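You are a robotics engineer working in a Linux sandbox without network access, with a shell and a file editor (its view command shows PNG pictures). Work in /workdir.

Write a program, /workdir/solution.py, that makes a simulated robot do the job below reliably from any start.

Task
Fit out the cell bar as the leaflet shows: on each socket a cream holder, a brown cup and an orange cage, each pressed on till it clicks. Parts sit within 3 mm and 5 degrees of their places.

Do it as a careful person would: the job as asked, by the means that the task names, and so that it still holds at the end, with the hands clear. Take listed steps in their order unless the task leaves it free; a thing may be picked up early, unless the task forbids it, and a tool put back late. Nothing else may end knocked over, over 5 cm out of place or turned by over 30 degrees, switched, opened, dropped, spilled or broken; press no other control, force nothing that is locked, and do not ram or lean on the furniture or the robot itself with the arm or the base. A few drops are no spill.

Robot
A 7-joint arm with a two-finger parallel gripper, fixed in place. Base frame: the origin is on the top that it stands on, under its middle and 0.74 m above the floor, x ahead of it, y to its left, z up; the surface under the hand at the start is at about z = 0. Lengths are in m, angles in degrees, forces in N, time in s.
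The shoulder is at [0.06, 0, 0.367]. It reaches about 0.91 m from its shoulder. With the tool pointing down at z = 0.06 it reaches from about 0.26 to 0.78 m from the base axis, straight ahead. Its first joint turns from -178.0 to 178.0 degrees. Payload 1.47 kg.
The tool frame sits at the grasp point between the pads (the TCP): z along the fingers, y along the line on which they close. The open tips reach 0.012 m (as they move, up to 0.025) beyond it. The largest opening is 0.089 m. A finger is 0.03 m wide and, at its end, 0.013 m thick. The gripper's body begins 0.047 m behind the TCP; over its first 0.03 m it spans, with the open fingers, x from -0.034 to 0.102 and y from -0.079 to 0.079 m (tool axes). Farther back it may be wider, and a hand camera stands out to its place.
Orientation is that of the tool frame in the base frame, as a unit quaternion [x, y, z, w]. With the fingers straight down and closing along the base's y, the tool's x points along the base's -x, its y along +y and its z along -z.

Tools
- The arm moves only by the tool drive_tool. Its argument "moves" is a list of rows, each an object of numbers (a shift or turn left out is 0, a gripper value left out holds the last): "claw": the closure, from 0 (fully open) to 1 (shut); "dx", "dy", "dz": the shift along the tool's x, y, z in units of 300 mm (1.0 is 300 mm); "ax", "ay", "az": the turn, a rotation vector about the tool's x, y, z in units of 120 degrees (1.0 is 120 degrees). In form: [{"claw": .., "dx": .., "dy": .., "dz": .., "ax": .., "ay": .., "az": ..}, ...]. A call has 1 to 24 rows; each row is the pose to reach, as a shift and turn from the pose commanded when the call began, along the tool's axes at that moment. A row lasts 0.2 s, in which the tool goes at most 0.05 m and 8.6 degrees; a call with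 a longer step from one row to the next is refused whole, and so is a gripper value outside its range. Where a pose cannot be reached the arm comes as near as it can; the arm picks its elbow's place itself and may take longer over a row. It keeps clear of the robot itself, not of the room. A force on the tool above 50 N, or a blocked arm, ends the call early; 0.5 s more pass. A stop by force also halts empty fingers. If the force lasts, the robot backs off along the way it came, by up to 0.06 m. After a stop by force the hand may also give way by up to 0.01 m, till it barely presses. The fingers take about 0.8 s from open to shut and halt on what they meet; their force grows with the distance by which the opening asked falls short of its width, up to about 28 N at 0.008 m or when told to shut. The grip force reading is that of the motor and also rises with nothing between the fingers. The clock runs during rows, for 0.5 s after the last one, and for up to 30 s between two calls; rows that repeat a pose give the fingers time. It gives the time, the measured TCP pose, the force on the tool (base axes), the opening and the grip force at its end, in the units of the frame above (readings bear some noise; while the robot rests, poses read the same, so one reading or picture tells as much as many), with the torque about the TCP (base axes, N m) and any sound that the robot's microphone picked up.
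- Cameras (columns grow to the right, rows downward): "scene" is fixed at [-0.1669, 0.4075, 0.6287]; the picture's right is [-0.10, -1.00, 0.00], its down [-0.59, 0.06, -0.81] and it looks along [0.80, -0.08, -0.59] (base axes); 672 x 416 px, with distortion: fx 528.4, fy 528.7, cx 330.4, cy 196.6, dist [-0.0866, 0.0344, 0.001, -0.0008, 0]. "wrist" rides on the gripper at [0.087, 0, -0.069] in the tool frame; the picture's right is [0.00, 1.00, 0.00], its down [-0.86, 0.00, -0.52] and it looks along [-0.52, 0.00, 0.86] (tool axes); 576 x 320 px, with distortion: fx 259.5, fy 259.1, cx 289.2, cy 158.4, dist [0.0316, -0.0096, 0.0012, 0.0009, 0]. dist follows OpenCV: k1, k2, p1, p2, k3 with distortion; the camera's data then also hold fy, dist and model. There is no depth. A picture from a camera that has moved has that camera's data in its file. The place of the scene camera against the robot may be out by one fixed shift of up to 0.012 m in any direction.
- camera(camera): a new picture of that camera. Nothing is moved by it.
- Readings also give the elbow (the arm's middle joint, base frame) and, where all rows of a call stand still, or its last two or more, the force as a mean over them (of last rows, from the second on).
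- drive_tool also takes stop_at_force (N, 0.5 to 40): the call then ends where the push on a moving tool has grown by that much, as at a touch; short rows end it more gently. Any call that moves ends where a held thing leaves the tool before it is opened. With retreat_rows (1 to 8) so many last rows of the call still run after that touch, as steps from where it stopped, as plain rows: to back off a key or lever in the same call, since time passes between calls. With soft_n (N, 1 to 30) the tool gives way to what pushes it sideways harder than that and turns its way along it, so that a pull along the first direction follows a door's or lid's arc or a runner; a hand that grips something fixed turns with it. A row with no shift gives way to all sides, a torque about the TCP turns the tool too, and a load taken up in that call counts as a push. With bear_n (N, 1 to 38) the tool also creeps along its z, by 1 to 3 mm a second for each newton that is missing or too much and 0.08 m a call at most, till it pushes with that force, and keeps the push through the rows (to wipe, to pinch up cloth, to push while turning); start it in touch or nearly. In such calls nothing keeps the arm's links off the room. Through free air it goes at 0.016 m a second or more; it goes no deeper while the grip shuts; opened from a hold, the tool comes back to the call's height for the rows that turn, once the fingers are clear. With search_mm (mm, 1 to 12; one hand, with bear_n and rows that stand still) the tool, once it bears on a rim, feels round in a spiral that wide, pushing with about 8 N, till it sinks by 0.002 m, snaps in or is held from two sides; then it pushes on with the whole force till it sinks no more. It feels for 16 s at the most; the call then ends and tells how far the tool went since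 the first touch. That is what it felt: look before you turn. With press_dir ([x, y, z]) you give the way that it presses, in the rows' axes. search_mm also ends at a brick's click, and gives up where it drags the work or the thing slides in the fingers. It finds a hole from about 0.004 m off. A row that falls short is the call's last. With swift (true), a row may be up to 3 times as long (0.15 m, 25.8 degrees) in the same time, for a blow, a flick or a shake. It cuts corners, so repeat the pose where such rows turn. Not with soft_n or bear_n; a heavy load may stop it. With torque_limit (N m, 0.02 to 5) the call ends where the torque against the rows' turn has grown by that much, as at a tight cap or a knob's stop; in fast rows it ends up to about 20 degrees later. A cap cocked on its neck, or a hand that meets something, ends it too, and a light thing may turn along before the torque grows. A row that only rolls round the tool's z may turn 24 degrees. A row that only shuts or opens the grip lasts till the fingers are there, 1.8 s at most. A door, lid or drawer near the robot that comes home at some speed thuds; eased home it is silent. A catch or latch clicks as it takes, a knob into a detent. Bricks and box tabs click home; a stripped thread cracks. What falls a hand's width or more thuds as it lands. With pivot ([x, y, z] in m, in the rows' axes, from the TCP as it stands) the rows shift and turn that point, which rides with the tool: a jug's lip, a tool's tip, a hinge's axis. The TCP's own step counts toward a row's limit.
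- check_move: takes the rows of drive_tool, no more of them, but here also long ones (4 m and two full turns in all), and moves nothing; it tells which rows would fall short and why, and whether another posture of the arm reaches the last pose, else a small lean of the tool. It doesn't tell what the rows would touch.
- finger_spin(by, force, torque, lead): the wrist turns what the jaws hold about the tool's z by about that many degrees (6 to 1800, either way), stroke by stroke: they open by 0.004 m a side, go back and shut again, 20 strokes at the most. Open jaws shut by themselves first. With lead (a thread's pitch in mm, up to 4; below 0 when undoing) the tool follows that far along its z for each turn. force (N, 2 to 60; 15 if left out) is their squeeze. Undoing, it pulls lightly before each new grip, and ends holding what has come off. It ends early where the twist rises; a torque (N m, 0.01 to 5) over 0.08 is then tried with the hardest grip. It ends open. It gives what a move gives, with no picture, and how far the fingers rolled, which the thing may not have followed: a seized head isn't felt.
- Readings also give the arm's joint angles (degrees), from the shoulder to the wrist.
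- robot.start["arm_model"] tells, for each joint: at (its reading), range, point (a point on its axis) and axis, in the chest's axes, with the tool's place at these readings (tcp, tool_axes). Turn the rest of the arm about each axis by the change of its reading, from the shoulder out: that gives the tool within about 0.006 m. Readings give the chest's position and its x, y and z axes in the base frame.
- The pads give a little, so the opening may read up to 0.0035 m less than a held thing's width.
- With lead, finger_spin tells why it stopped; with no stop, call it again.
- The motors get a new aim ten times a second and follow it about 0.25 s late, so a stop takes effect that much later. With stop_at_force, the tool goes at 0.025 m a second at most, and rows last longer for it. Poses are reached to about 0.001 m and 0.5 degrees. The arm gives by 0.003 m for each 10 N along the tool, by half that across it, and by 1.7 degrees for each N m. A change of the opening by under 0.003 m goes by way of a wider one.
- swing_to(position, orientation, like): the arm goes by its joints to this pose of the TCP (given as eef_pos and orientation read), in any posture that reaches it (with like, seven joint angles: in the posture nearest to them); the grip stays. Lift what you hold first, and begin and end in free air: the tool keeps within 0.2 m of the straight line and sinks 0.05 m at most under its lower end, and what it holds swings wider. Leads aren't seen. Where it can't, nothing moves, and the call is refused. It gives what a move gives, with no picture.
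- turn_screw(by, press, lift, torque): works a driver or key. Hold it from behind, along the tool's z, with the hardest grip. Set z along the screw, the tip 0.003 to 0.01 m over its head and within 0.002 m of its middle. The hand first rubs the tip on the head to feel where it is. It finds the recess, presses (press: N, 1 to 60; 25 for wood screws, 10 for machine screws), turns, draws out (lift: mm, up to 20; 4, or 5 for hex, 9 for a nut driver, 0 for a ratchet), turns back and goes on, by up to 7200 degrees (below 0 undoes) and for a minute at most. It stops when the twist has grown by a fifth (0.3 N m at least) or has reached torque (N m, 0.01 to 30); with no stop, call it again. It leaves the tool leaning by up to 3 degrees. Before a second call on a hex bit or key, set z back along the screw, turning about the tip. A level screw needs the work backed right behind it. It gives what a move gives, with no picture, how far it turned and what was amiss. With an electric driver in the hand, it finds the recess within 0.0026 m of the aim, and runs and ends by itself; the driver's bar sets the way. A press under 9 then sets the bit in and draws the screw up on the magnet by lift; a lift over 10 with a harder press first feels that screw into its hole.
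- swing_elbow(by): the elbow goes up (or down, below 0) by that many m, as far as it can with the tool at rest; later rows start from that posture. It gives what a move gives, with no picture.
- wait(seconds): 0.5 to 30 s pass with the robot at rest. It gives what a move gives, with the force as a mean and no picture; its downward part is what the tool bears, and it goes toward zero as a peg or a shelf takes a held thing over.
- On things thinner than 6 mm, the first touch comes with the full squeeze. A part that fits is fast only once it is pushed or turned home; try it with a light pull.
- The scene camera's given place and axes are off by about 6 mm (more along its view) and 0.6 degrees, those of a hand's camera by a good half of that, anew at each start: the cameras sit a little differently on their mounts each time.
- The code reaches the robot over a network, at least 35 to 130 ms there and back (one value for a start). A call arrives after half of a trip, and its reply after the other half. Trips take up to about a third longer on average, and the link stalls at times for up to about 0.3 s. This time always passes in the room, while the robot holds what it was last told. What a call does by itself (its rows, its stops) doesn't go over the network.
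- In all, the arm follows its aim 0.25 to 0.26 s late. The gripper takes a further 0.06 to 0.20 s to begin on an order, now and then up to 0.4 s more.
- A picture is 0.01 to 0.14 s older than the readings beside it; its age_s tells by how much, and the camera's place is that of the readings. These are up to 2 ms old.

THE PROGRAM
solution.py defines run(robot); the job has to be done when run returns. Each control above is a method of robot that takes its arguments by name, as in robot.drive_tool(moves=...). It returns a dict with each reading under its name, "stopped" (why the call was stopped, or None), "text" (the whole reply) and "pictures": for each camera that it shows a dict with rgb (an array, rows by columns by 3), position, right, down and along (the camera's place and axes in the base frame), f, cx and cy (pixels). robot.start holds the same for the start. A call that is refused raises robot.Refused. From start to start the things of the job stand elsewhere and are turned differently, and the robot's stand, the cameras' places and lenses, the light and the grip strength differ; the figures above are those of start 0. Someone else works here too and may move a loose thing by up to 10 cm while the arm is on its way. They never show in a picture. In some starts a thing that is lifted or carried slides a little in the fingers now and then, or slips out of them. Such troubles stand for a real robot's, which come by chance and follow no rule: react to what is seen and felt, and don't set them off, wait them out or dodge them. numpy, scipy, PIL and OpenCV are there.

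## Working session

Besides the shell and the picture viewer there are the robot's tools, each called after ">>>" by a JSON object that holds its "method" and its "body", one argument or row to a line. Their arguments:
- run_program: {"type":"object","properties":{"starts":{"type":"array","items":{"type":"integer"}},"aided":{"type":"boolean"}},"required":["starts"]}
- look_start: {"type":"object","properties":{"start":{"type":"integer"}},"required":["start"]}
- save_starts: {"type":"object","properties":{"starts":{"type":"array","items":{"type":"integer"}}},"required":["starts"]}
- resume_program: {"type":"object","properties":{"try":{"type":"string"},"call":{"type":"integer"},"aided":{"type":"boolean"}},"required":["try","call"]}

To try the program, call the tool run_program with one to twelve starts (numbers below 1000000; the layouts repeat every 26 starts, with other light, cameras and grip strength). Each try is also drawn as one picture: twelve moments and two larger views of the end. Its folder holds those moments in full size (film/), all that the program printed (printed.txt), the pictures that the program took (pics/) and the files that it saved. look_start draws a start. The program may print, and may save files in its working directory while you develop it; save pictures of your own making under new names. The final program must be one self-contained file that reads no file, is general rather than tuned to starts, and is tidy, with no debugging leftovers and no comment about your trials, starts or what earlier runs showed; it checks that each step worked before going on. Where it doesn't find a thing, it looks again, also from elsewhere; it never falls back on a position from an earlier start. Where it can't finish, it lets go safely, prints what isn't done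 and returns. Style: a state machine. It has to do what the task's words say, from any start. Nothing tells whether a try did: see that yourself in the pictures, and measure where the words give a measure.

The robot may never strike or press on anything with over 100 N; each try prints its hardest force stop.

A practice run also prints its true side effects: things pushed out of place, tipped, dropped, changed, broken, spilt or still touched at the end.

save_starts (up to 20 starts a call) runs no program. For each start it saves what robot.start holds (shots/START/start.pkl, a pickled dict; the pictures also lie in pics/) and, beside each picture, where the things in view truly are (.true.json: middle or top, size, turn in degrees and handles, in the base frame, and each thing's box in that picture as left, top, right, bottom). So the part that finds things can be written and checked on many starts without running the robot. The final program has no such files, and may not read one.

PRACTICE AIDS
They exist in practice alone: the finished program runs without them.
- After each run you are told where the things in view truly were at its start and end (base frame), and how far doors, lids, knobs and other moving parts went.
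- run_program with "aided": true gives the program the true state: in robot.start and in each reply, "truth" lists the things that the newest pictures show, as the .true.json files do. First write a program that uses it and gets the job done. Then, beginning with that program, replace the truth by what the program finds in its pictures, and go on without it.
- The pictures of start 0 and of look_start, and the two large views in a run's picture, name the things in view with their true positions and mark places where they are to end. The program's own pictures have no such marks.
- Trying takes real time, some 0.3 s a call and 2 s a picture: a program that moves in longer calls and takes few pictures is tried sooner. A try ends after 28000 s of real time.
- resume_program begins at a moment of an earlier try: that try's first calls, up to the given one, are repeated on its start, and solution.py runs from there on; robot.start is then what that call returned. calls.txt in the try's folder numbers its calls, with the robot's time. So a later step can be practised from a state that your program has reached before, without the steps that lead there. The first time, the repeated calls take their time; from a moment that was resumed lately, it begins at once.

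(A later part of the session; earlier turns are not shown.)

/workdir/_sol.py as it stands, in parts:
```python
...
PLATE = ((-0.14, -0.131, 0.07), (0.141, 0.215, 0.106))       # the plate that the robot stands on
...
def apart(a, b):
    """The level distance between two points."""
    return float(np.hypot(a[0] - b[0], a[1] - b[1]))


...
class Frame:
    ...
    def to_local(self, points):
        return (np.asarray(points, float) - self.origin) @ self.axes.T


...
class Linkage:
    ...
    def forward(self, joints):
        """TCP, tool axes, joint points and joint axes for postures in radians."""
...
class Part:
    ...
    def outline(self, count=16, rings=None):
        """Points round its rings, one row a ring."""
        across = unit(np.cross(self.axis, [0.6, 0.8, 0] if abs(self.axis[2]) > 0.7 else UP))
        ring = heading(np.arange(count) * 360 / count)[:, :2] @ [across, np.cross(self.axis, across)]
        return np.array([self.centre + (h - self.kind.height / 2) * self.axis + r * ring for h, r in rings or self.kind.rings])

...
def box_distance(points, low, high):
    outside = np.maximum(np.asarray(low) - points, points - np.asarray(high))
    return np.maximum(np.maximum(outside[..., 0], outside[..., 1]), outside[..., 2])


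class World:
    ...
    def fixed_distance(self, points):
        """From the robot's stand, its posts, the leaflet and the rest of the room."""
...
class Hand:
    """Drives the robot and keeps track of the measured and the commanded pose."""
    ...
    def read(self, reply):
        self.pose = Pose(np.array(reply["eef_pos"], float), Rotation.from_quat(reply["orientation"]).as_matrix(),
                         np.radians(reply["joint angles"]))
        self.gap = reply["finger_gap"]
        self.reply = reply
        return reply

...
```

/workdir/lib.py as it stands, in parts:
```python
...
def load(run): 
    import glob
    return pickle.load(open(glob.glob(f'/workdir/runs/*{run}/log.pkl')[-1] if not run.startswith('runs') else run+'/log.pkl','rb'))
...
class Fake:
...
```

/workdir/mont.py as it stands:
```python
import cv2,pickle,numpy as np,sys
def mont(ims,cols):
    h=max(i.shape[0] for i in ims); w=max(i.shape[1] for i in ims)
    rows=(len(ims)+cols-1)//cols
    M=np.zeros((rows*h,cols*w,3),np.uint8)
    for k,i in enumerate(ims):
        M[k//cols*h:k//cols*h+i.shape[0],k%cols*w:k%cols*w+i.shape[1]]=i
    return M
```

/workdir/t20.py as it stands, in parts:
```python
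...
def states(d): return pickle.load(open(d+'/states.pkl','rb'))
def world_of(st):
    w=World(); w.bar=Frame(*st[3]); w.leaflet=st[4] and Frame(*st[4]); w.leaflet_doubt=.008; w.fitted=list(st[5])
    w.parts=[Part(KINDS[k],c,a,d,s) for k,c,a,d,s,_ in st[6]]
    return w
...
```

```bash
cd /workdir; cat src/70_job.py; cat exp/rec.py exp/e7.py mk.sh batch.sh dbg.sh t29.py
```

```text
# ---------------------------------------------------------------- the job

class State(Enum):
    FIND_BAR = auto()     # get the bar's rough place
    SURVEY = auto()       # measure the bar, the camera's mounting and the parts
    CHOOSE = auto()       # decide what comes next
    SEARCH = auto()       # look over the table for a missing part
    STUDY = auto()        # look at a part from all sides
    APPROACH = auto()     # go over the part and check that it is there
    TAKE = auto()
    CARRY = auto()
    PRESS = auto()        # press the part on till it clicks
    PUT_DOWN = auto()     # stand the part on the table instead
    LET_GO = auto()
    INSPECT = auto()      # check what the sockets carry
    PUSH_HOME = auto()    # press on a part that sits loosely on its socket
    RECOVER = auto()
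    PARK = auto()
    DONE = auto()


MOST_ROUNDS = 110         # choices in all; a job without trouble takes 19
MOST_SETBACKS = 12


class Job:
    """The state machine: each state is a method that gives the next state."""

    def __init__(self, robot):
        self.robot = robot
        self.world = World()
        self.hand = Hand(robot, self.world)
        self.planner = Planner(self.hand, self.world)
        self.surveyed = False
        self.level = 0            # which kind of part is being fitted
        self.errand = None
        self.place = None         # where the held part is to go
        self.way_out = None       # the free position from which the hand came down
        self.suspect = None       # the part to study
        self.loose = None         # the socket whose part has to be pushed home
        self.lookouts = []        # the places not yet searched
        self.rounds = 0
        self.setbacks = 0

    def run(self):
        state = State.FIND_BAR
        while state is not State.DONE:
            try:
                state = getattr(self, state.name.lower())()
            except Trouble as trouble:
                print(f"{state.name}: {trouble}")
                self.setbacks += 1
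                state = State.DONE if state is State.PARK else State.RECOVER if self.setbacks < MOST_SETBACKS + 3 else State.PARK
        self.report()

    def report(self):
        missing = [f"{kind.name} {index + 1}" for index, count in enumerate(self.world.fitted) for kind in KINDS[count:]]
        print("Not done: " + ", ".join(missing) if missing else "All five holders, cups and cages are on.")

    # ------------------------------------------------------------ looking

    def pictures(self, wishes):
        """Pictures from those of the vantages (target, distance, yaw, tilt) that the arm can get to."""
        pictures = []
        for pose in filter(None, (self.hand.vantage(*wish) for wish in wishes)):
            if self.hand.travel(pose):
                self.hand.set_gap(FULL_GAP)
                pictures.append(self.hand.picture())
        return pictures

    def views(self, wishes):
        views = [self.hand.view(picture, self.world.bar) for picture in self.pictures(wishes)]
        if not views:
            raise Trouble("the arm cannot get to where it has to look")
        return views

    def round_trip(self, target, start, turns):
        """Yaws at these turns from `start`, in the order that is the shortest for the wrist."""
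        return sorted(np.add(start, turns), key=lambda yaw: self.hand.pose.joints[6] * wrap(yaw - bearing(target)))

    def plan_search(self):
        """Spreads lookouts over the table, the nearest to the bar first."""
        self.lookouts = []
        for spot in sorted(self.world.table, key=lambda spot: apart(spot, self.world.bar.origin)):
            if all(apart(spot, other) > 0.17 for other in self.lookouts) and np.hypot(*spot[:2]) < 0.85:
                self.lookouts.append(spot)

    def find_bar(self):
        hand, world = self.hand, self.world
        world.bar = None
        hand.rise(0.34)
        if self.setbacks % 6:
            outward = (0, 50, -50, 100, -100)[self.setbacks % 6 - 1]
            view = self.views([(0.45 * heading(outward), 0.5, outward, 20)])[0]
        else:
            view = View(self.robot.camera(camera="scene")["pictures"]["scene"])
        world.bar = spot_bar(view)
        if not world.bar:
            raise Trouble("the bar is not to be seen")
        world.leaflet = spot_leaflet([view], world.bar, 0.5, np.arange(0, 360, 4)) or world.leaflet
        hand.straighten()
        return State.SURVEY

    def survey(self):
        hand, world = self.hand, self.world
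        middle, ahead = world.bar.origin, world.along_bar()
        yaws = self.round_trip(middle, ahead, (-90, 0, 90, 160))
        high = self.pictures([(middle + heading(ahead) * shift, 0.42, yaw, 20) for shift, yaw in zip((-0.05, 0, 0.05, 0), yaws)])
        views = [hand.view(picture) for picture in high]
        bars = [bar for view in views if (bar := find_sockets(view, world.bar))]
        if len(bars) < 2:
            raise Trouble("the sockets are not to be seen")
        rough = Frame(np.median([bar.origin for bar in bars], axis=0), np.median([bar.angle for bar in bars]))
        hand.mount, world.bar = calibrate(views, rough, hand.mount)
        leaflet = spot_leaflet(views, world.bar, 0.5, np.arange(0, 360, 4))
        if leaflet:
            world.leaflet, world.leaflet_doubt = leaflet, 0.008
        sides = np.repeat(self.round_trip(middle, ahead, (-90, 90)), 2)
        low = self.pictures([(world.bar.origin + heading(ahead) * shift, 0.24, yaw, 20)
                             for shift, yaw in zip((-0.1, 0.1, 0.1, -0.1), sides)])
        hand.mount, world.bar = calibrate([hand.view(picture) for picture in high + low], world.bar, hand.mount)
        views = [hand.view(picture, world.bar) for picture in high + low]
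        update_parts(views, world)
        world.table, world.margins = find_table(views, world)
        for part in world.parts:
            part.doubtful = not part.upright or world.floor(part.centre) > 0
        self.surveyed = True
        self.plan_search()
        return State.CHOOSE

    def search(self):
        target = self.lookouts.pop(0)
        pictures = self.pictures([(target, 0.28, yaw, 20) for yaw in self.round_trip(target, bearing(target), (-45, 45))])
        if pictures:
            update_parts([self.hand.view(picture, self.world.bar) for picture in pictures], self.world)
        return State.CHOOSE

    def study(self):
        world, place = self.world, self.suspect.centre
        try:
            views = self.views([(place, 0.2, yaw, -10) for yaw in self.round_trip(place, bearing(place), (-135, -45, 45, 135))])
        finally:
            world.parts = [part for part in world.parts if not part.doubtful or apart(part.centre, place) > 0.04]
        update_parts(views, world)
        for part in world.parts:
            if part.doubtful and apart(part.centre, place) < 0.04:
                part.doubtful, part.studied = False, True
        return State.CHOOSE

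    def inspect(self):
        world, kind = self.world, KINDS[self.level]
        middle = world.bar.origin + 0.05 * UP
        views = self.views([(middle, 0.26, yaw, 20) for yaw in self.round_trip(middle, world.along_bar(), (-90, 90))])
        for index in range(len(SOCKETS)):
            shows = shows_on_socket(views, world, index, kind)
            if world.fitted[index] > self.level and shows is False:
                world.fitted[index] = self.level
                raise Trouble(f"{kind.name} {index + 1} is not on its socket")
            if world.fitted[index] == self.level and shows:
                self.loose = index
                return State.PUSH_HOME
        update_parts(views, world)
        if min(world.fitted) > self.level:
            self.level += 1
            self.plan_search()
        return State.CHOOSE

    # ------------------------------------------------------------ working

    def choose(self):
        world = self.world
        self.rounds += 1
        if self.level == len(KINDS) or self.rounds > MOST_ROUNDS or self.setbacks >= MOST_SETBACKS:
            return State.PARK
        if not self.surveyed:
            return State.FIND_BAR
        kind = KINDS[self.level]
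        bare = [index for index, count in enumerate(world.fitted) if count == self.level]
        parts = [part for part in world.parts if part.kind is kind]
        if not bare:
            return State.INSPECT
        self.suspect = next((part for part in parts if part.doubtful), None)
        parts = [part for part in parts if not part.doubtful]
        if len(parts) < len(bare) and (self.suspect or self.lookouts):
            return State.STUDY if self.suspect else State.SEARCH
        if not parts:
            print(f"No {kind.name} is to be found.")
            return State.PARK
        index = min(bare, key=lambda k: apart(world.socket(k), self.hand.linkage.shoulder))
        self.errand = self.planner.fitting([part for part in parts if part.upright], index) or self.planner.freeing(parts)
        if not self.errand:
            for part in parts:
                part.doubtful = True
            raise Trouble(f"there is no way to take a {kind.name}")
        return State.APPROACH

    def approach(self):
        hand, errand = self.hand, self.errand
        hand.set_gap(min(hand.gap, open_gap(errand.load)))
        hand.go(errand.hover)
        hand.set_gap(open_gap(errand.load))
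        update_parts([hand.view(hand.picture(), self.world.bar)], self.world, errand.part)
        if errand.part not in self.world.parts or errand.part.doubtful:
            return State.CHOOSE
        self.errand = self.planner.take(errand.part, errand.load, errand.pose.axes[None], 0, errand.tilt, errand.index)
        return State.TAKE if self.errand else State.CHOOSE

    def take(self):
        hand, errand = self.hand, self.errand
        part, load = errand.part, errand.load
        part.doubtful, self.way_out = True, errand.hover.position
        if not hand.reach(errand.pose.position, errand.pose.axes[:, 2]):
            raise Trouble("the hand met something on its way down")
        hand.set_gap(0)
        narrowest = min(width(load), 2 * part.kind.radius, part.kind.height if part.lying else np.inf)
        if not narrowest - 0.0017 < hand.gap < width(load) + 0.0017:
            closed = hand.gap
            hand.set_gap(open_gap(load))
            raise Trouble(f"the fingers closed to {1000 * closed:.1f} mm, which does not fit the {part.kind.name}")
        self.world.parts.remove(part)
        hand.hold(Part(part.kind, ((part.centre - hand.pose.position) @ hand.pose.axes) * [1, 0, 1], load.axis))
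        shift = self.planner.inward(errand)
        if shift is not None and hand.line(hand.aim.position + SKIM * UP):
            hand.line(hand.aim.position + shift, 0.015)
            self.way_out = self.way_out + at_height(hand.pose.position - errand.pose.position, 0)
        self.leave()
        return State.CARRY

    def leave(self):
        """Goes back to the free position from which the hand came down."""
        if self.way_out is not None and not self.hand.line(self.way_out, 0.02):
            raise Trouble(f"the way up was stopped: {self.hand.reply['stopped']}")
        self.way_out = None

    def carry(self):
        hand, errand, load = self.hand, self.errand, self.hand.load
        hand.check_hold()
        if errand.index is None:
            self.place, above = self.planner.clearing(load, errand.tilt, hand.pose.position)
        else:
            self.place = self.world.socket(errand.index) + UP * load.kind.seat
            above = self.planner.over_socket(load, errand.tilt, self.place, errand.index)
        hand.go(above)
        hand.check_hold()
        self.way_out = above.position
        return State.PUT_DOWN if errand.index is None else State.PRESS

    def press(self):
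        hand, kind = self.hand, self.hand.load.kind
        ready = at_height(self.place, kind.meets + 0.008) - to_lowest(hand.load, hand.pose.axes)
        for spiral in (4, 9):
            if not hand.reach(ready, -UP) and hand.pose.position[2] > ready[2] + 0.012:
                raise Trouble(f"the {kind.name} was stopped on its way down: {hand.reply['stopped']}")
            hand.check_hold()
            if hand.bear(search_mm=spiral):
                self.world.fitted[self.errand.index] += 1
                return State.LET_GO
            hand.line(at_height(hand.aim.position, ready[2] + 0.012), 0.005)
        raise Trouble(f"the {kind.name} did not click")

    def put_down(self):
        hand = self.hand
        rest = self.place - to_lowest(hand.load, hand.pose.axes)
        if hand.reach(rest + 0.008 * UP, -UP):
            hand.line(hand.aim.position - 0.018 * UP, 0.001, stop_at_force=2)
        self.world.parts.append(hand.pose.carries(hand.load).settled())
        self.world.handled.add(hand.load.kind)
        return State.LET_GO

    def let_go(self):
        hand = self.hand
        load, hand.load = hand.load, None
        hand.set_gap(open_gap(load))
        self.leave()
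        if self.errand.index is None:
            hand.set_gap(0)
            if hand.gap > EMPTY:
                hand.hold(load)
                raise Trouble(f"the {load.kind.name} has come up with the fingers")
        return State.CHOOSE

    def push_home(self):
        hand, world, kind = self.hand, self.world, KINDS[self.level]
        top = world.socket(self.loose) + UP * (kind.meets + kind.height)
        flush = Part(kind, UP * (tip_reach(0) - kind.height / 2), -UP)      # a load that ends where the fingers do
        above = self.planner.over_socket(flush, 0, top, self.loose)
        hand.set_gap(0)
        hand.go(above)
        self.way_out = above.position
        hand.reach(top + UP * (tip_reach(0) + 0.004), -UP)
        clicked = hand.bear() or abs(hand.pose.position[2] - tip_reach(0) - kind.seat - kind.height) < 0.0015
        self.leave()
        if not clicked:
            raise Trouble(f"{kind.name} {self.loose + 1} does not go home")
        world.fitted[self.loose] += 1
        return State.CHOOSE

    def recover(self):
        hand = self.hand
        hand.wait(2)
        hand.line(hand.aim.position + 0.002 * UP)       # the first move after a loss is stopped at once
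        self.leave()
        if not self.surveyed:
            return State.CHOOSE
        self.plan_search()
        self.world.handled.add(KINDS[self.level])
        if hand.load and hand.gap > EMPTY:
            hand.hold(hand.load)
            self.errand.index = None
            return State.CARRY
        lost, hand.load = hand.load, None
        return State.INSPECT if lost else State.CHOOSE

    def park(self):
        hand = self.hand
        if hand.load:
            hand.line(at_height(hand.aim.position, 0.02), stop_at_force=2)
            hand.set_gap(open_gap(hand.load))
        hand.rise(0.25)
        return State.DONE


def run(robot):
    Job(robot).run()


import pickle as _pickle, time as _time, io as _io, contextlib as _ctx, re as _re, copy as _copy
_CAP = globals().get('_CAP', (900, 1500))
class _Recorder:
    def __init__(self, robot):
        self._r = robot; self.t0 = _time.time(); self.start = robot.start; self.Refused = robot.Refused; self.log = [('start', {}, robot.start)]; self.states = []
    def __getattr__(self, name):
        f = getattr(self._r, name)
        def call(**kw):
            if len(self.log) > _CAP[0] or _time.time() - self.t0 > _CAP[1]:
                raise SystemExit('DEV CAP')
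            try:
                rep = f(**kw)
            except self.Refused as e:
                self.log.append((name, kw, {'refused': str(e)})); raise
            self.log.append((name, kw, rep)); return rep
        return call
def _desc(p):
    return '%s(%.3f,%.3f,%.3f %s%s)' % (p.kind.name, *p.centre, 'up' if p.upright else 'ly%.0f' % bearing(p.axis) if p.lying else 'down', '?' if p.doubtful else '')
def _wrap(name):
    f = getattr(Job, name)
    def g(self):
        w = self.world; before = list(w.parts); n = len(_rec.log)
        _rec.states.append((n, name, self.hand.mount.copy(), w.bar and (w.bar.origin, w.bar.angle), w.leaflet and (w.leaflet.origin, w.leaflet.angle), list(w.fitted),
                            [(KINDS.index(p.kind), p.centre.copy(), p.axis.copy(), p.doubtful, p.studied, bool(self.errand and p is self.errand.part)) for p in w.parts]))
        print('#%d %s' % (n, name), end=' ')
        load = self.hand.load
        out = f(self)
        if name == 'choose' and out is State.APPROACH:
            e = self.errand; print('\n ', _desc(e.part), '->', e.index, 'tilt %.0f/%.0f x %.3f cost %.1f' % (np.degrees(np.arcsin(e.pose.axes[2, 0])), e.tilt, e.load.centre[0], e.cost), end=' ')
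        if name == 'press':
            print('miss', (1000 * (self.hand.pose.carries(load).centre - UP * load.kind.height / 2 - self.place)).round(1), end=' ')
        if name == 'survey':
            print(self.hand.mount.round(4), w.bar, [sum(p.kind is k for p in w.parts) for k in KINDS], [_desc(p) for p in w.parts if p.doubtful], end=' ')
        elif name not in ('take', 'put_down'):
            print(*['+' + _desc(p) for p in w.parts if p not in before], *['-' + _desc(p) for p in before if p not in w.parts], end=' ')
        return out
    setattr(Job, name, g)
for _s in State:
    if _s is not State.DONE: _wrap(_s.name.lower())
_run = run
def run(robot):
    global _rec
    _rec = rec = _Recorder(robot); t = _time.time(); c = _time.process_time(); out = _io.StringIO()
    try:
        with _ctx.redirect_stdout(out):
            _run(rec)
    finally:
        _pickle.dump(rec.log, open('log.pkl', 'wb')); _pickle.dump(rec.states, open('states.pkl', 'wb')); open('dbg.txt', 'w').write(out.getvalue())
        print('\n'.join(m[:130] for m in _re.findall(r'(?:[A-Z_]{4,}: |!!|Not done|All five).*', out.getvalue())[:22]))
        print('real %.0f s cpu %.0f s' % (_time.time() - t, _time.process_time() - c))


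# dev only: deliberate drops.  FAULTS = [(level, nth fitting errand at that level, how)]
_CAP = (1100, 2400)
def _faults(robot):
    rng = np.random.default_rng(int(np.asarray(robot.start['pictures']['wrist']['rgb'], np.int64).sum()) + _SEED)
    return {(l, int(k)): str(rng.choice(_HOWS)) for l in set(_LEVELS) for k in rng.permutation(5)[:_LEVELS.count(l)]}
def _drop(job, how):
    h = job.hand
    print('\n!! drop', how, h.load.kind.name, h.pose.carries(h.load).centre.round(3))
    h.drive([{'claw': float(1 - (h.gap + 0.006) / FULL_GAP)}]); h.drive([{'claw': 1.0}])
_carry, _press = Job.carry, Job.press
def _c(self):
    if not hasattr(self, 'faults'):
        self.faults = _faults(self.robot); print('\n!! faults', self.faults)
    self.how = None
    if self.errand.index is not None:
        self.how = self.faults.pop((self.level, sum(c > self.level for c in self.world.fitted)), None)
    h = self.hand
    if self.how == 'lift': _drop(self, 'lift')
    if self.how == 'mid':
        h.line(0.4 * h.aim.position + 0.6 * at_height(self.world.socket(self.errand.index), h.aim.position[2] + .01)); _drop(self, 'mid')
    if self.how == 'fly':
        goal = at_height(self.world.socket(self.errand.index), h.aim.position[2] + .01); way = goal - h.aim.position
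        n = max(3, int(np.linalg.norm(way) / 0.03)); k0 = max(1, n - int(1e4 * abs(way[0])) % 3 - 1); shift = way @ h.aim.axes / 0.3
        rows = [dict(zip(('dx', 'dy', 'dz'), (shift * min(k / n, 1)).tolist()), claw=float(1 - (h.gap + 0.006) / FULL_GAP) if k0 <= k < k0 + 2 else 1.0) for k in range(1, n + 5)]
        print('\n!! drop fly', h.load.kind.name); h.drive(rows); h.aim = Pose(h.pose.position, h.aim.axes)
    out = _carry(self)
    if self.how == 'above': _drop(self, 'above'); h.check_hold()
    return out
def _p(self):
    h = self.hand
    if self.how == 'low':
        h.reach(at_height(self.place, h.load.kind.meets + 0.008) - to_lowest(h.load, h.pose.axes), -UP)
        print('\n!! drop low', h.load.kind.name); h.drive([{'claw': float(1 - (h.gap + 0.006) / FULL_GAP)}]); h.line(self.way_out); h.drive([{'claw': 1.0}]); h.check_hold()
    if self.how == 'slide':
        h.load.centre = h.load.centre + np.array([0.006, 0, 0.003]); print('\n!! slide', h.load.kind.name)
    out = _press(self)
    if self.errand.index % 2 == 0:
        z = h.pose.position[2]; h.drive([{}] * 5, bear_n=10, press_dir=(-UP @ h.pose.axes).tolist()); h.aim = Pose(h.pose.position, h.aim.axes)
    return out
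Job.carry, Job.press = _c, _p
#!/bin/bash
# mk.sh SEED "levels" "hows"
(cat src/*.py; echo; echo "_SEED, _LEVELS, _HOWS = $1, $2, $3"; cat exp/e7.py exp/rec.py) > solution.py
#!/bin/bash
# batch.sh RUNNO : anything unusual in a batch
for d in runs/$1_*; do echo "== ${d#runs/}"; ./dbg.sh ${d#runs/} | grep -v 'press miss\|-> [0-9]\|inspect *$\|find_bar *$\|All five\|search *$\|survey.*\[5, 5, 5\] \[\]' | sed 's/Frame.*)) //' | cut -c1-${2:-190}; done
cat runs/$1_*/dbg.txt | grep -o 'miss \[[^]]*\]' | tr -d '[]' | awk '{x=sqrt($2*$2+$3*$3); if (x>2||$4>2||$4<-2) print}' | tr '\n' ';'
#!/bin/bash
# dbg.sh RUN from to : compact state log
tr '#' '\n' < runs/$1/dbg.txt | grep -v '^ *$' | grep -v '^[0-9]* \(choose\|carry\|take\|let_go\|approach\) *$' | awk -v a=${2:-0} -v b=${3:-9999} '{ if ($1 ~ /^[0-9]+$/) n=$1; if (n>=a && n<=b) print }' | cut -c1-${4:-200}
from t20 import *
for d in sorted(glob.glob('runs/02[4-9]_*')+glob.glob('runs/03*')):
    if not os.path.exists(d+'/states.pkl'): continue
    log=load(d); S=states(d); w=None; prev=None
    for i,(n,k,r) in enumerate(log):
        L=[l for l in r.get('text','').split('\n') if any(s in l for s in('leant','struck','touch','brush','pop','crack')) and 'since the first' not in l and 'stopped' not in l]
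        if L and 'joint angles' in r:
            st=[s for s in S if s[0]<=i][-1]; w=world_of(st); h=Hand(Fake(log[0][2]),w); q=np.radians(r['joint angles'])
            J=prev+np.linspace(0,1,20)[:,None]*(q-prev); B=h.linkage.forearm(J); D=w.distance(B)-.05
            print(d,i,n,st[1],L,'model %.3f ball %d'%(D.min(),D.min(0).argmin()),np.round(r['joint angles']),[k for k in r if k not in log[0][2]])
        if 'joint angles' in r: prev=np.radians(r['joint angles'])
```

```bash
cd /workdir; cat t20.py; cat lib.py; python t29.py 2>&1 | cut -c1-260; ls runs/029_start18 runs/029_start18/film 2>/dev/null | head -40
```

```text
from lib import *
def states(d): return pickle.load(open(d+'/states.pkl','rb'))
def world_of(st):
    w=World(); w.bar=Frame(*st[3]); w.leaflet=st[4] and Frame(*st[4]); w.leaflet_doubt=.008; w.fitted=list(st[5])
    w.parts=[Part(KINDS[k],c,a,d,s) for k,c,a,d,s,_ in st[6]]
    return w
def view_at(log,i,mount,bar):
    h=Hand(Fake(log[0][2]),World()); h.mount=mount
    j=i
    while 'eef_pos' not in log[j][2]: j-=1
    h.read(log[j][2]); v=h.view(dict(log[i][2]['pictures']['wrist'],fingers=h.fingers()),bar); v.idx=i; return v
def sets(d,name):
    log=load(d); S=states(d)
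    for st,nx in zip(S,S[1:]):
        if st[1]==name:
            w=world_of(st); yield st,w,[view_at(log,i,st[2],w.bar) for i in range(st[0],nx[0]) if log[i][0]=='camera']
if __name__=='__main__':
  ims=[]
  for d in sorted(glob.glob('runs/017*'))+['runs/016_start11']:
    for st,w,V in sets(d,'inspect'):
        print(d,st[0],w.fitted,[[round(float(shows_on_socket(V,w,i,k)),2) for i in range(5)] for k in KINDS])
        if min(w.fitted)==2:
            v=V[0]; c=v.project(w.socket(2)+.05*UP)
            im=cv2.getRectSubPix(v.rgb,(300,50),tuple(map(float,c))); t=cv2.getRectSubPix(np.dstack([v.red*200,128+v.blue*200,v.tints[CUP]*255]).astype(np.float32),(300,50),tuple(map(float,c)))
            ims.append(cv2.resize(np.clip(np.hstack([im*1.5,t]),0,255).astype(np.uint8),None,fx=3,fy=3,interpolation=cv2.INTER_NEAREST))
  cv2.imwrite('v/a.png',np.vstack(ims)[...,::-1])
import glob
def build(upto='99'):
    return ''.join(open(f).read() for f in sorted(glob.glob('/workdir/src/*.py')) if f.split('/')[-1][:2]<=upto)
open('/workdir/_sol.py','w').write(build())
from _sol import *
import pickle,json,time,sys,os
from mont import mont
np.set_printoptions(precision=4, suppress=True, linewidth=170)
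def load(run): 
    import glob
    return pickle.load(open(glob.glob(f'/workdir/runs/*{run}/log.pkl')[-1] if not run.startswith('runs') else run+'/log.pkl','rb'))
def pics(log,cam='wrist'):
    return [(i,r['pictures'][cam]) for i,(n,k,r) in enumerate(log) if n=='camera' and cam in r['pictures']]
KN={'cup holder':HOLDER,'cell cup':CUP,'queen cage':CAGE}
class Fake:
    Refused=Exception
    def __init__(s,start): s.start=start
def views_of(log,mount=None):
    h=Hand(Fake(log[0][2]),World()); out=[]
    if mount is not None: h.mount=mount
    for i,(n,k,r) in enumerate(log):
        if 'eef_pos' in r: h.read(r)
        if n=='camera' and 'wrist' in r['pictures']:
            v=h.view(dict(r['pictures']['wrist'],fingers=h.fingers())); v.idx=i; v.pose=h.pose; v.gap=h.gap; v.truth=r.get('truth'); out.append(v)
    return out
def truth_parts(s):
    T=[t for c in ('scene','wrist') for t in json.load(open(f'/workdir/shots/{s%26}/pics/000_{c}.true.json'))['things'] if t['name'] in KN]
    return [Part(KN[n],np.array([*c[:2],KN[n].height/2])) for n,c in {(t['name'],tuple(t['centre'])) for t in T}]
SURV={7:'007_start7',21:'007_start21',**{s:f'008_start{s}' for s in (16,19,20,24,3)}}
runs/025_start22 222 drive_tool take ['heard: pop'] model 0.080 ball 5 [ -4.  14.   1. 153.  -1.  13.  18.] ["joints allow a turn about the tool's z of", 'heard']
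runs/026_start60 281 drive_tool take ['heard: pop'] model 0.093 ball 5 [ 53.  22.   0. 139.  -1.  19.  74.] ["joints allow a turn about the tool's z of", 'heard']
runs/029_start18 311 drive_tool put_down ['the wrist leant on something, up to 17 N'] model 0.016 ball 0 [ -4.  70.  -3.  69. -22. 102. 162.] ["joints allow a turn about the tool's z of", 'the wrist leant on something, up to 17 N']
runs/029_start18 312 drive_tool put_down ['the wrist leant on something, up to 23 N'] model 0.015 ball 0 [ -4.  70.  -3.  70. -22. 101. 162.] ["joints allow a turn about the tool's z of", 'the wrist leant on something, up to 23 N']
runs/029_start18 313 drive_tool put_down ['the wrist leant on something, up to 60 N'] model 0.010 ball 0 [ -4.  72.  -4.  67. -22. 100. 162.] ["joints allow a turn about the tool's z of", 'the wrist leant on something, up to 60 N', 'hardest press of base, trun
runs/029_start18 314 drive_tool let_go ['the wrist leant on something, up to 8 N'] model 0.010 ball 0 [ -4.  72.  -4.  67. -22. 100. 162.] ['mean force', "joints allow a turn about the tool's z of", 'the wrist leant on something, up to 8 N', 'hardest press of 
runs/029_start18 315 drive_tool let_go ['the wrist leant on something, up to 7 N'] model 0.010 ball 0 [ -3.  56.  -5.  82. -21. 101. 162.] ["joints allow a turn about the tool's z of", 'the wrist leant on something, up to 7 N', 'hardest press of base, trunk or
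runs/029_start18 343 drive_tool put_down ['the wrist leant on something, up to 5 N'] model 0.022 ball 0 [ -5.  69.  -4.  73. -23. 100. 162.] ["joints allow a turn about the tool's z of", 'the wrist leant on something, up to 5 N', 'hardest press of base, trunk 
runs/029_start18 344 drive_tool put_down ['the wrist leant on something, up to 11 N'] model 0.024 ball 0 [ -5.  69.  -4.  73. -23.  99. 162.] ["joints allow a turn about the tool's z of", 'the wrist leant on something, up to 11 N', 'hardest press of base, trun
runs/029_start18 345 drive_tool put_down ['the wrist leant on something, up to 49 N'] model 0.025 ball 0 [ -5.  70.  -4.  70. -22.  98. 162.] ["joints allow a turn about the tool's z of", 'the wrist leant on something, up to 49 N', 'hardest press of base, trun
runs/029_start18 346 drive_tool let_go ['the wrist leant on something, up to 49 N'] model 0.028 ball 0 [ -5.  71.  -4.  70. -22.  99. 162.] ['mean force', "joints allow a turn about the tool's z of", 'the wrist leant on something, up to 49 N', 'hardest press o
runs/029_start18 347 drive_tool let_go ['the wrist leant on something, up to 47 N'] model 0.028 ball 0 [ -4.  58.  -4.  80. -23. 103. 160.] ["joints allow a turn about the tool's z of", 'the wrist leant on something, up to 47 N', 'hardest press of base, trunk 
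runs/029_start18 369 drive_tool put_down ['the wrist leant on something, up to 8 N'] model 0.021 ball 0 [ -4.  65.  -3.  80. -30.  94. 159.] ["joints allow a turn about the tool's z of", 'the wrist leant on something, up to 8 N', 'hardest press of base, trunk 
runs/029_start18 370 drive_tool put_down ['the wrist leant on something, up to 8 N'] model 0.020 ball 0 [ -4.  65.  -3.  81. -30.  93. 160.] ["joints allow a turn about the tool's z of", 'the wrist leant on something, up to 8 N', 'hardest press of base, trunk 
runs/029_start18 371 drive_tool put_down ['the wrist leant on something, up to 58 N'] model 0.020 ball 0 [ -5.  67.  -2.  78. -31.  93. 160.] ["joints allow a turn about the tool's z of", 'the wrist leant on something, up to 58 N', 'hardest press of base, trun
runs/029_start18 372 drive_tool let_go ['the wrist leant on something, up to 58 N'] model 0.024 ball 0 [ -5.  67.  -2.  78. -31.  93. 160.] ['mean force', "joints allow a turn about the tool's z of", 'the wrist leant on something, up to 58 N', 'hardest press o
runs/029_start18 373 drive_tool let_go ['the wrist leant on something, up to 58 N'] model 0.023 ball 0 [ -4.  54.  -2.  87. -31.  98. 158.] ["joints allow a turn about the tool's z of", 'the wrist leant on something, up to 58 N', 'hardest press of base, trunk 
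runs/029_start18 397 drive_tool put_down ['the wrist leant on something, up to 44 N'] model 0.020 ball 0 [ -5.  67.  -2.  79. -31.  93. 160.] ["joints allow a turn about the tool's z of", 'the wrist leant on something, up to 44 N', 'hardest press of base, trun
runs/029_start18 398 drive_tool let_go ['the wrist leant on something, up to 45 N'] model 0.023 ball 0 [ -5.  67.  -3.  79. -31.  93. 160.] ['mean force', "joints allow a turn about the tool's z of", 'the wrist leant on something, up to 45 N', 'hardest press o
runs/029_start18 399 drive_tool let_go ['the wrist leant on something, up to 44 N'] model 0.023 ball 0 [ -4.  54.  -2.  88. -32.  98. 158.] ["joints allow a turn about the tool's z of", 'the wrist leant on something, up to 44 N', 'hardest press of base, trunk 
runs/029_start18 475 drive_tool put_down ['the wrist leant on something, up to 23 N'] model 0.020 ball 0 [ -5.  66.  -2.  80. -31.  93. 160.] ["joints allow a turn about the tool's z of", 'the wrist leant on something, up to 23 N', 'hardest press of base, trun
runs/029_start18 506 drive_tool put_down ['the wrist leant on something, up to 17 N'] model 0.021 ball 0 [ -5.  67.  -2.  79. -31.  93. 160.] ["joints allow a turn about the tool's z of", 'the wrist leant on something, up to 17 N', 'hardest press of base, trun
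runs/029_start3 438 drive_tool put_down ['the forearm leant on something, up to 8 N'] model 0.011 ball 1 [-102.   66.    0.  142.  -29.  -90.  -14.] ["joints allow a turn about the tool's z of", 'the forearm leant on something, up to 8 N']
runs/029_start3 439 drive_tool put_down ['the forearm leant on something, up to 5 N'] model 0.011 ball 1 [-102.   66.    0.  142.  -29.  -90.  -14.] ["joints allow a turn about the tool's z of", 'the forearm leant on something, up to 5 N']
runs/029_start3 440 drive_tool put_down ['the forearm leant on something, up to 6 N'] model 0.009 ball 1 [-102.   68.    0.  140.  -29.  -91.  -15.] ["joints allow a turn about the tool's z of", 'the forearm leant on something, up to 6 N', 'stopped in row 13']
runs/029_start8 389 drive_tool push_home ['heard: pop'] model 0.083 ball 5 [ 39.  22.   1. 137.  -1.  21. -79.] ['mean force', "joints allow a turn about the tool's z of", 'heard']
runs/029_start18:
calls.txt
dbg.txt
film
film.png
log.pkl
pics
printed.txt
solution.py
states.pkl

runs/029_start18/film:
00_0s.png
01_47s.png
02_98s.png
03_146s.png
04_206s.png
05_287s.png
06_441s.png
07_610s.png
08_754s.png
09_885s.png
10_1092s.png
11_1217s.png
```

```bash
cd /workdir; cat > t30.py <<'E'
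from t20 import *
for d,calls in (('runs/029_start18',(310,311,313,342,343,345,368,369,371,397,475)),('runs/029_start3',(437,438,440))):
    log=load(d); S=states(d)
    for i in calls:
        r=log[i][2]; st=[s for s in S if s[0]<=i][-1]; w=world_of(st); h=Hand(Fake(log[0][2]),w); q=np.radians(r['joint angles'])
        tcp,ax,P,A=h.linkage.forward(q[None])
        print(i,log[i][0],np.round(r['joint angles']),'tcp',tcp[0].round(3),'z',ax[0][:,2].round(2),'j7',P[0,6].round(3),'j6',P[0,5].round(3),'j5',P[0,4].round(3),'j4',P[0,3].round(3), r['force'])
    print(w.bar,w.leaflet)
    print(log[calls[2]][2]['text'])
m=log[0][2]['arm_model']; print(m)
E
python t30.py
```

```text
310 drive_tool [ -4.  70.  -3.  70. -22. 102. 162.] tcp [ 0.454 -0.152  0.039] z [-0.86 -0.31 -0.41] j7 [ 0.582 -0.104  0.1  ] j6 [ 0.629 -0.061  0.206] j5 [ 0.629 -0.061  0.206] j4 [ 0.352 -0.024  0.418] [0.6, -0.9, -0.1]
311 drive_tool [ -4.  70.  -3.  69. -22. 102. 162.] tcp [ 0.458 -0.151  0.038] z [-0.85 -0.32 -0.41] j7 [ 0.585 -0.104  0.1  ] j6 [ 0.632 -0.061  0.206] j5 [ 0.632 -0.061  0.206] j4 [ 0.353 -0.024  0.416] [0.4, -0.3, 0.2]
313 drive_tool [ -4.  72.  -4.  67. -22. 100. 162.] tcp [ 0.47  -0.157  0.031] z [-0.84 -0.32 -0.45] j7 [ 0.595 -0.11   0.098] j6 [ 0.637 -0.066  0.206] j5 [ 0.637 -0.066  0.206] j4 [ 0.354 -0.025  0.409] [0.3, 0.5, 0.0]
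342 drive_tool [ -5.  68.  -4.  74. -23.  99. 162.] tcp [ 0.443 -0.159  0.038] z [-0.86 -0.32 -0.41] j7 [ 0.571 -0.112  0.099] j6 [ 0.619 -0.069  0.204] j5 [ 0.619 -0.069  0.204] j4 [ 0.35  -0.028  0.427] [0.3, -0.4, 0.1]
343 drive_tool [ -5.  69.  -4.  73. -23. 100. 162.] tcp [ 0.445 -0.161  0.036] z [-0.86 -0.31 -0.41] j7 [ 0.573 -0.114  0.097] j6 [ 0.62  -0.071  0.202] j5 [ 0.62  -0.071  0.202] j4 [ 0.351 -0.028  0.423] [-0.1, -0.2, 0.0]
345 drive_tool [ -5.  70.  -4.  70. -22.  98. 162.] tcp [ 0.458 -0.165  0.028] z [-0.84 -0.32 -0.44] j7 [ 0.584 -0.118  0.094] j6 [ 0.627 -0.074  0.201] j5 [ 0.627 -0.074  0.201] j4 [ 0.352 -0.029  0.415] [-0.6, 0.6, 0.5]
368 drive_tool [ -4.  65.  -3.  81. -30.  94. 159.] tcp [ 0.442 -0.178  0.038] z [-0.8  -0.45 -0.4 ] j7 [ 0.562 -0.11   0.099] j6 [ 0.601 -0.058  0.203] j5 [ 0.601 -0.058  0.203] j4 [ 0.347 -0.024  0.444] [0.3, 0.3, -0.2]
369 drive_tool [ -4.  65.  -3.  80. -30.  94. 159.] tcp [ 0.445 -0.178  0.036] z [-0.79 -0.45 -0.41] j7 [ 0.564 -0.11   0.097] j6 [ 0.602 -0.057  0.202] j5 [ 0.602 -0.057  0.202] j4 [ 0.347 -0.023  0.441] [0.0, 0.2, -0.1]
371 drive_tool [ -5.  67.  -2.  78. -31.  93. 160.] tcp [ 0.455 -0.182  0.028] z [-0.78 -0.46 -0.43] j7 [ 0.572 -0.114  0.093] j6 [ 0.606 -0.061  0.199] j5 [ 0.606 -0.061  0.199] j4 [ 0.349 -0.027  0.435] [0.1, 0.0, 0.8]
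397 drive_tool [ -5.  67.  -2.  79. -31.  93. 160.] tcp [ 0.453 -0.182  0.028] z [-0.78 -0.46 -0.43] j7 [ 0.57  -0.113  0.092] j6 [ 0.605 -0.06   0.198] j5 [ 0.605 -0.06   0.198] j4 [ 0.349 -0.026  0.435] [-0.6, 0.3, -0.1]
475 drive_tool [ -5.  66.  -2.  80. -31.  93. 160.] tcp [ 0.447 -0.178  0.028] z [-0.79 -0.45 -0.42] j7 [ 0.564 -0.11   0.091] j6 [ 0.602 -0.058  0.197] j5 [ 0.602 -0.058  0.197] j4 [ 0.348 -0.026  0.438] [-0.1, -0.4, 0.0]
Frame(origin=array([ 0.4394, -0.0256,  0.    ]), angle=np.float64(-0.014525418643371143)) Frame(origin=array([ 0.4048, -0.2607,  0.    ]), angle=185.0)
t: 543.9
eef_pos: [0.4698, -0.158, 0.031]
orientation: [-0.136, 0.84, -0.105, -0.514]
force: [0.3, 0.5, 0.0]
wrist_torque: [-0.05, 0.0, 0.01]
finger_gap: 0.0116
grasp_force: 28.4
joint angles: [-4.2, 71.7, -4.1, 66.6, -21.6, 100.3, 162.1]
elbow: [0.3525, -0.024, 0.4101]
joints allow a turn about the tool's z of: [50.0, -350.0]
the wrist leant on something, up to 60 N
chest position: [-0.0001, 0.0, 0.3668]
chest axes: [[1.0, 0.0, 0.0002], [0.0, 1.0, 0.0], [-0.0002, 0.0, 1.0]]
hardest press of base, trunk or arm so far: 60 N
stops so far: 1
stopped in row 19: the arm was blocked (hand on something outside); the commanded pose is now the measured one
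437 swing_to [-103.   42.   -0.  157.  -31.  -82.  -10.] tcp [ 0.09  -0.438  0.169] z [ 0.32 -0.86 -0.41] j7 [ 0.043 -0.31   0.231] j6 [ 0.013 -0.194  0.202] j5 [ 0.013 -0.194  0.202] j4 [ 0.008 -0.227  0.552] [0.0, -0.1, -0.3]
438 drive_tool [-102.   66.    0.  142.  -29.  -90.  -14.] tcp [ 0.092 -0.438  0.066] z [ 0.32 -0.86 -0.41] j7 [ 0.044 -0.31   0.127] j6 [ 0.021 -0.192  0.099] j5 [ 0.021 -0.192  0.099] j4 [ 0.001 -0.283  0.438] [0.2, 0.6, 0.2]
440 drive_tool [-102.   68.    0.  140.  -29.  -91.  -15.] tcp [ 0.09  -0.437  0.054] z [ 0.32 -0.86 -0.41] j7 [ 0.043 -0.309  0.115] j6 [ 0.02  -0.191  0.088] j5 [ 0.02  -0.191  0.088] j4 [-0.    -0.286  0.425] [0.2, 0.3, 0.9]
Frame(origin=array([ 0.2245, -0.4412,  0.    ]), angle=np.float64(89.99052385924203)) Frame(origin=array([-0.0104, -0.4117,  0.    ]), angle=89.0)
t: 772.1
eef_pos: [0.0895, -0.4379, 0.054]
orientation: [0.688, -0.481, 0.446, 0.31]
force: [0.2, 0.3, 0.9]
wrist_torque: [-0.02, 0.0, 0.01]
finger_gap: 0.0267
grasp_force: 27.7
joint angles: [-101.9, 68.5, 0.0, 140.2, -29.1, -90.6, -14.6]
elbow: [-0.0005, -0.2868, 0.4254]
joints allow a turn about the tool's z of: [150.0, -170.0]
the forearm leant on something, up to 6 N
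chest position: [0.0001, 0.0001, 0.3669]
chest axes: [[1.0, 0.0, 0.0], [0.0, 1.0, 0.0], [0.0, 0.0, 1.0]]
stopped in row 13: the force on the tool changed by as much as was asked; the commanded pose now lies on the row's line, as far along as the tool got
{'at': [-92.33, 11.64, -4.11, 103.54, 0.96, 64.84, 83.28], 'range': [[-175.0, 175.0], [-116.0, 118.0], [-175.0, 175.0], [-3.0, 181.0], [-175.0, 175.0], [-95.0, 178.0], [-175.0, 175.0]], 'point': [[0.06, 0.0, 0.0], [0.06, 0.0, 0.0], [0.0576, -0.0591, 0.287], [0.0518, -0.1102, 0.2764], [0.0128, -0.4509, 0.201], [0.0128, -0.4509, 0.201], [0.0039, -0.5264, 0.104]], 'axis': [[0.0, 0.0, 1.0], [0.9992, -0.0406, 0.0], [-0.0082, -0.2017, 0.9794], [0.9938, -0.1106, -0.0144], [-0.1062, -0.8989, -0.4251], [0.9931, -0.1176, 0.0007], [0.0007, -0.0002, -1.0]], 'slides': [False, False, False, False, False, False, False], 'tcp': [0.004, -0.5264, -0.0458], 'tool_axes': [[-1.0, 0.0006, -0.0007], [0.0006, 1.0, -0.0002], [0.0007, -0.0002, -1.0]]}
```

View /workdir/runs/029_start18/film.png

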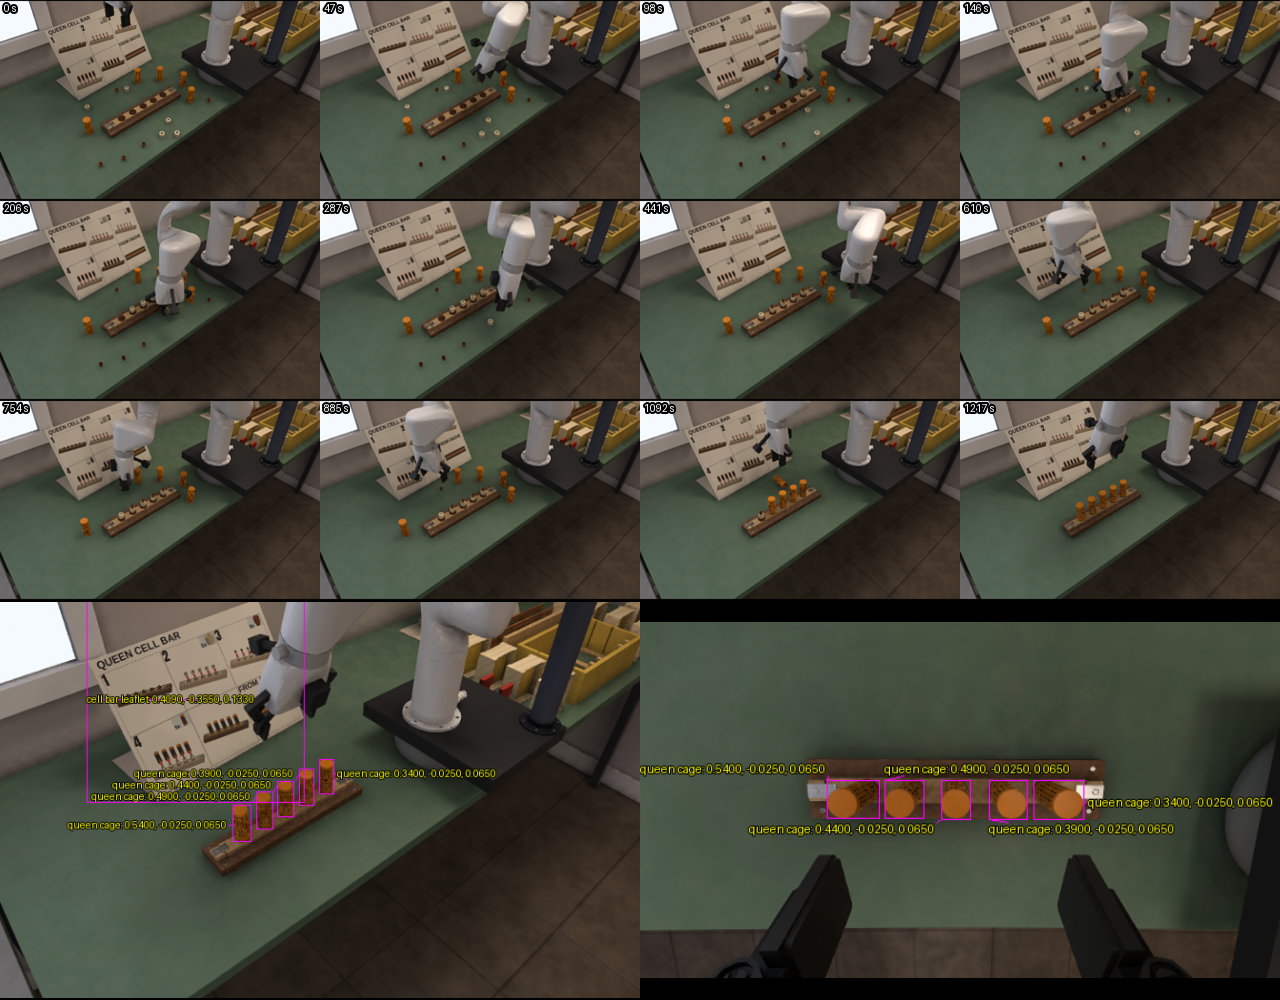

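```bash
cd /workdir; cat > t30.py <<'E'
from t20 import *
for d,calls in (('runs/029_start18',(310,311,313,342,343,345,368,369,371,397,475)),('runs/029_start3',(437,438,440))):
    log=load(d); S=states(d)
    for i in calls:
        r=log[i][2]; st=[s for s in S if s[0]<=i][-1]; w=world_of(st); h=Hand(Fake(log[0][2]),w); h.read(r); q=np.radians(r['joint angles'])
        tcp,ax,P,A=h.linkage.forward(q[None])
        near=sorted(w.parts,key=lambda p:apart(p.centre,P[0,6]))[:1]
        for p in near:
            top=p.outline(24)[-1]; loc=(top-h.pose.position)@h.pose.axes; rad=np.hypot(loc[:,0],loc[:,1]); k=rad.argmin()
            print(i,p.kind.name,p.centre.round(3),'nearest in tool frame',loc[k].round(3),'r %.3f'%rad[k], 'leant' in r['text'])
        if d.endswith('t3'):
            print(w.leaflet.to_local(P[0,3:]).round(3), w.fixed_distance(P[0,3:]).round(3), box_distance(P[0,3:],*PLATE).round(3), A[0,5].round(2))
E
python t30.py
```

```text
310 cage [ 0.654 -0.066  0.034] nearest in tool frame [-0.058  0.007 -0.198] r 0.058 False
311 cage [ 0.654 -0.066  0.034] nearest in tool frame [-0.056  0.008 -0.195] r 0.057 True
313 cage [ 0.654 -0.066  0.034] nearest in tool frame [-0.053  0.016 -0.189] r 0.055 True
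342 cage [ 0.654 -0.066  0.034] nearest in tool frame [-0.062  0.011 -0.21 ] r 0.063 False
343 cage [ 0.654 -0.066  0.034] nearest in tool frame [-0.059  0.013 -0.209] r 0.060 True
345 cage [ 0.654 -0.066  0.034] nearest in tool frame [-0.055  0.019 -0.203] r 0.058 True
368 cage [ 0.654 -0.066  0.034] nearest in tool frame [-0.064 -0.006 -0.217] r 0.065 False
369 cage [ 0.654 -0.066  0.034] nearest in tool frame [-0.062 -0.005 -0.217] r 0.062 True
371 cage [ 0.654 -0.066  0.034] nearest in tool frame [-0.059  0.001 -0.212] r 0.059 True
397 cage [ 0.654 -0.066  0.034] nearest in tool frame [-0.058  0.001 -0.214] r 0.058 True
475 cage [ 0.654 -0.066  0.034] nearest in tool frame [-0.057 -0.004 -0.219] r 0.057 True
[[ 0.185 -0.015  0.552]
 [ 0.218 -0.02   0.202]
 [ 0.218 -0.02   0.202]
 [ 0.102 -0.051  0.231]] [0.181 0.096 0.096 0.152] [0.446 0.096 0.096 0.179] [0.95 0.28 0.16]
[[ 0.129 -0.009  0.438]
 [ 0.22  -0.028  0.099]
 [ 0.22  -0.028  0.099]
 [ 0.103 -0.053  0.127]] [0.219 0.061 0.061 0.101] [0.332 0.061 0.061 0.179] [0.94 0.24 0.23]
[[ 0.126 -0.008  0.425]
 [ 0.221 -0.026  0.088]
 [ 0.221 -0.026  0.088]
 [ 0.104 -0.051  0.115]] [0.212 0.059 0.059 0.094] [0.319 0.06  0.06  0.178] [0.94 0.24 0.23]
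```

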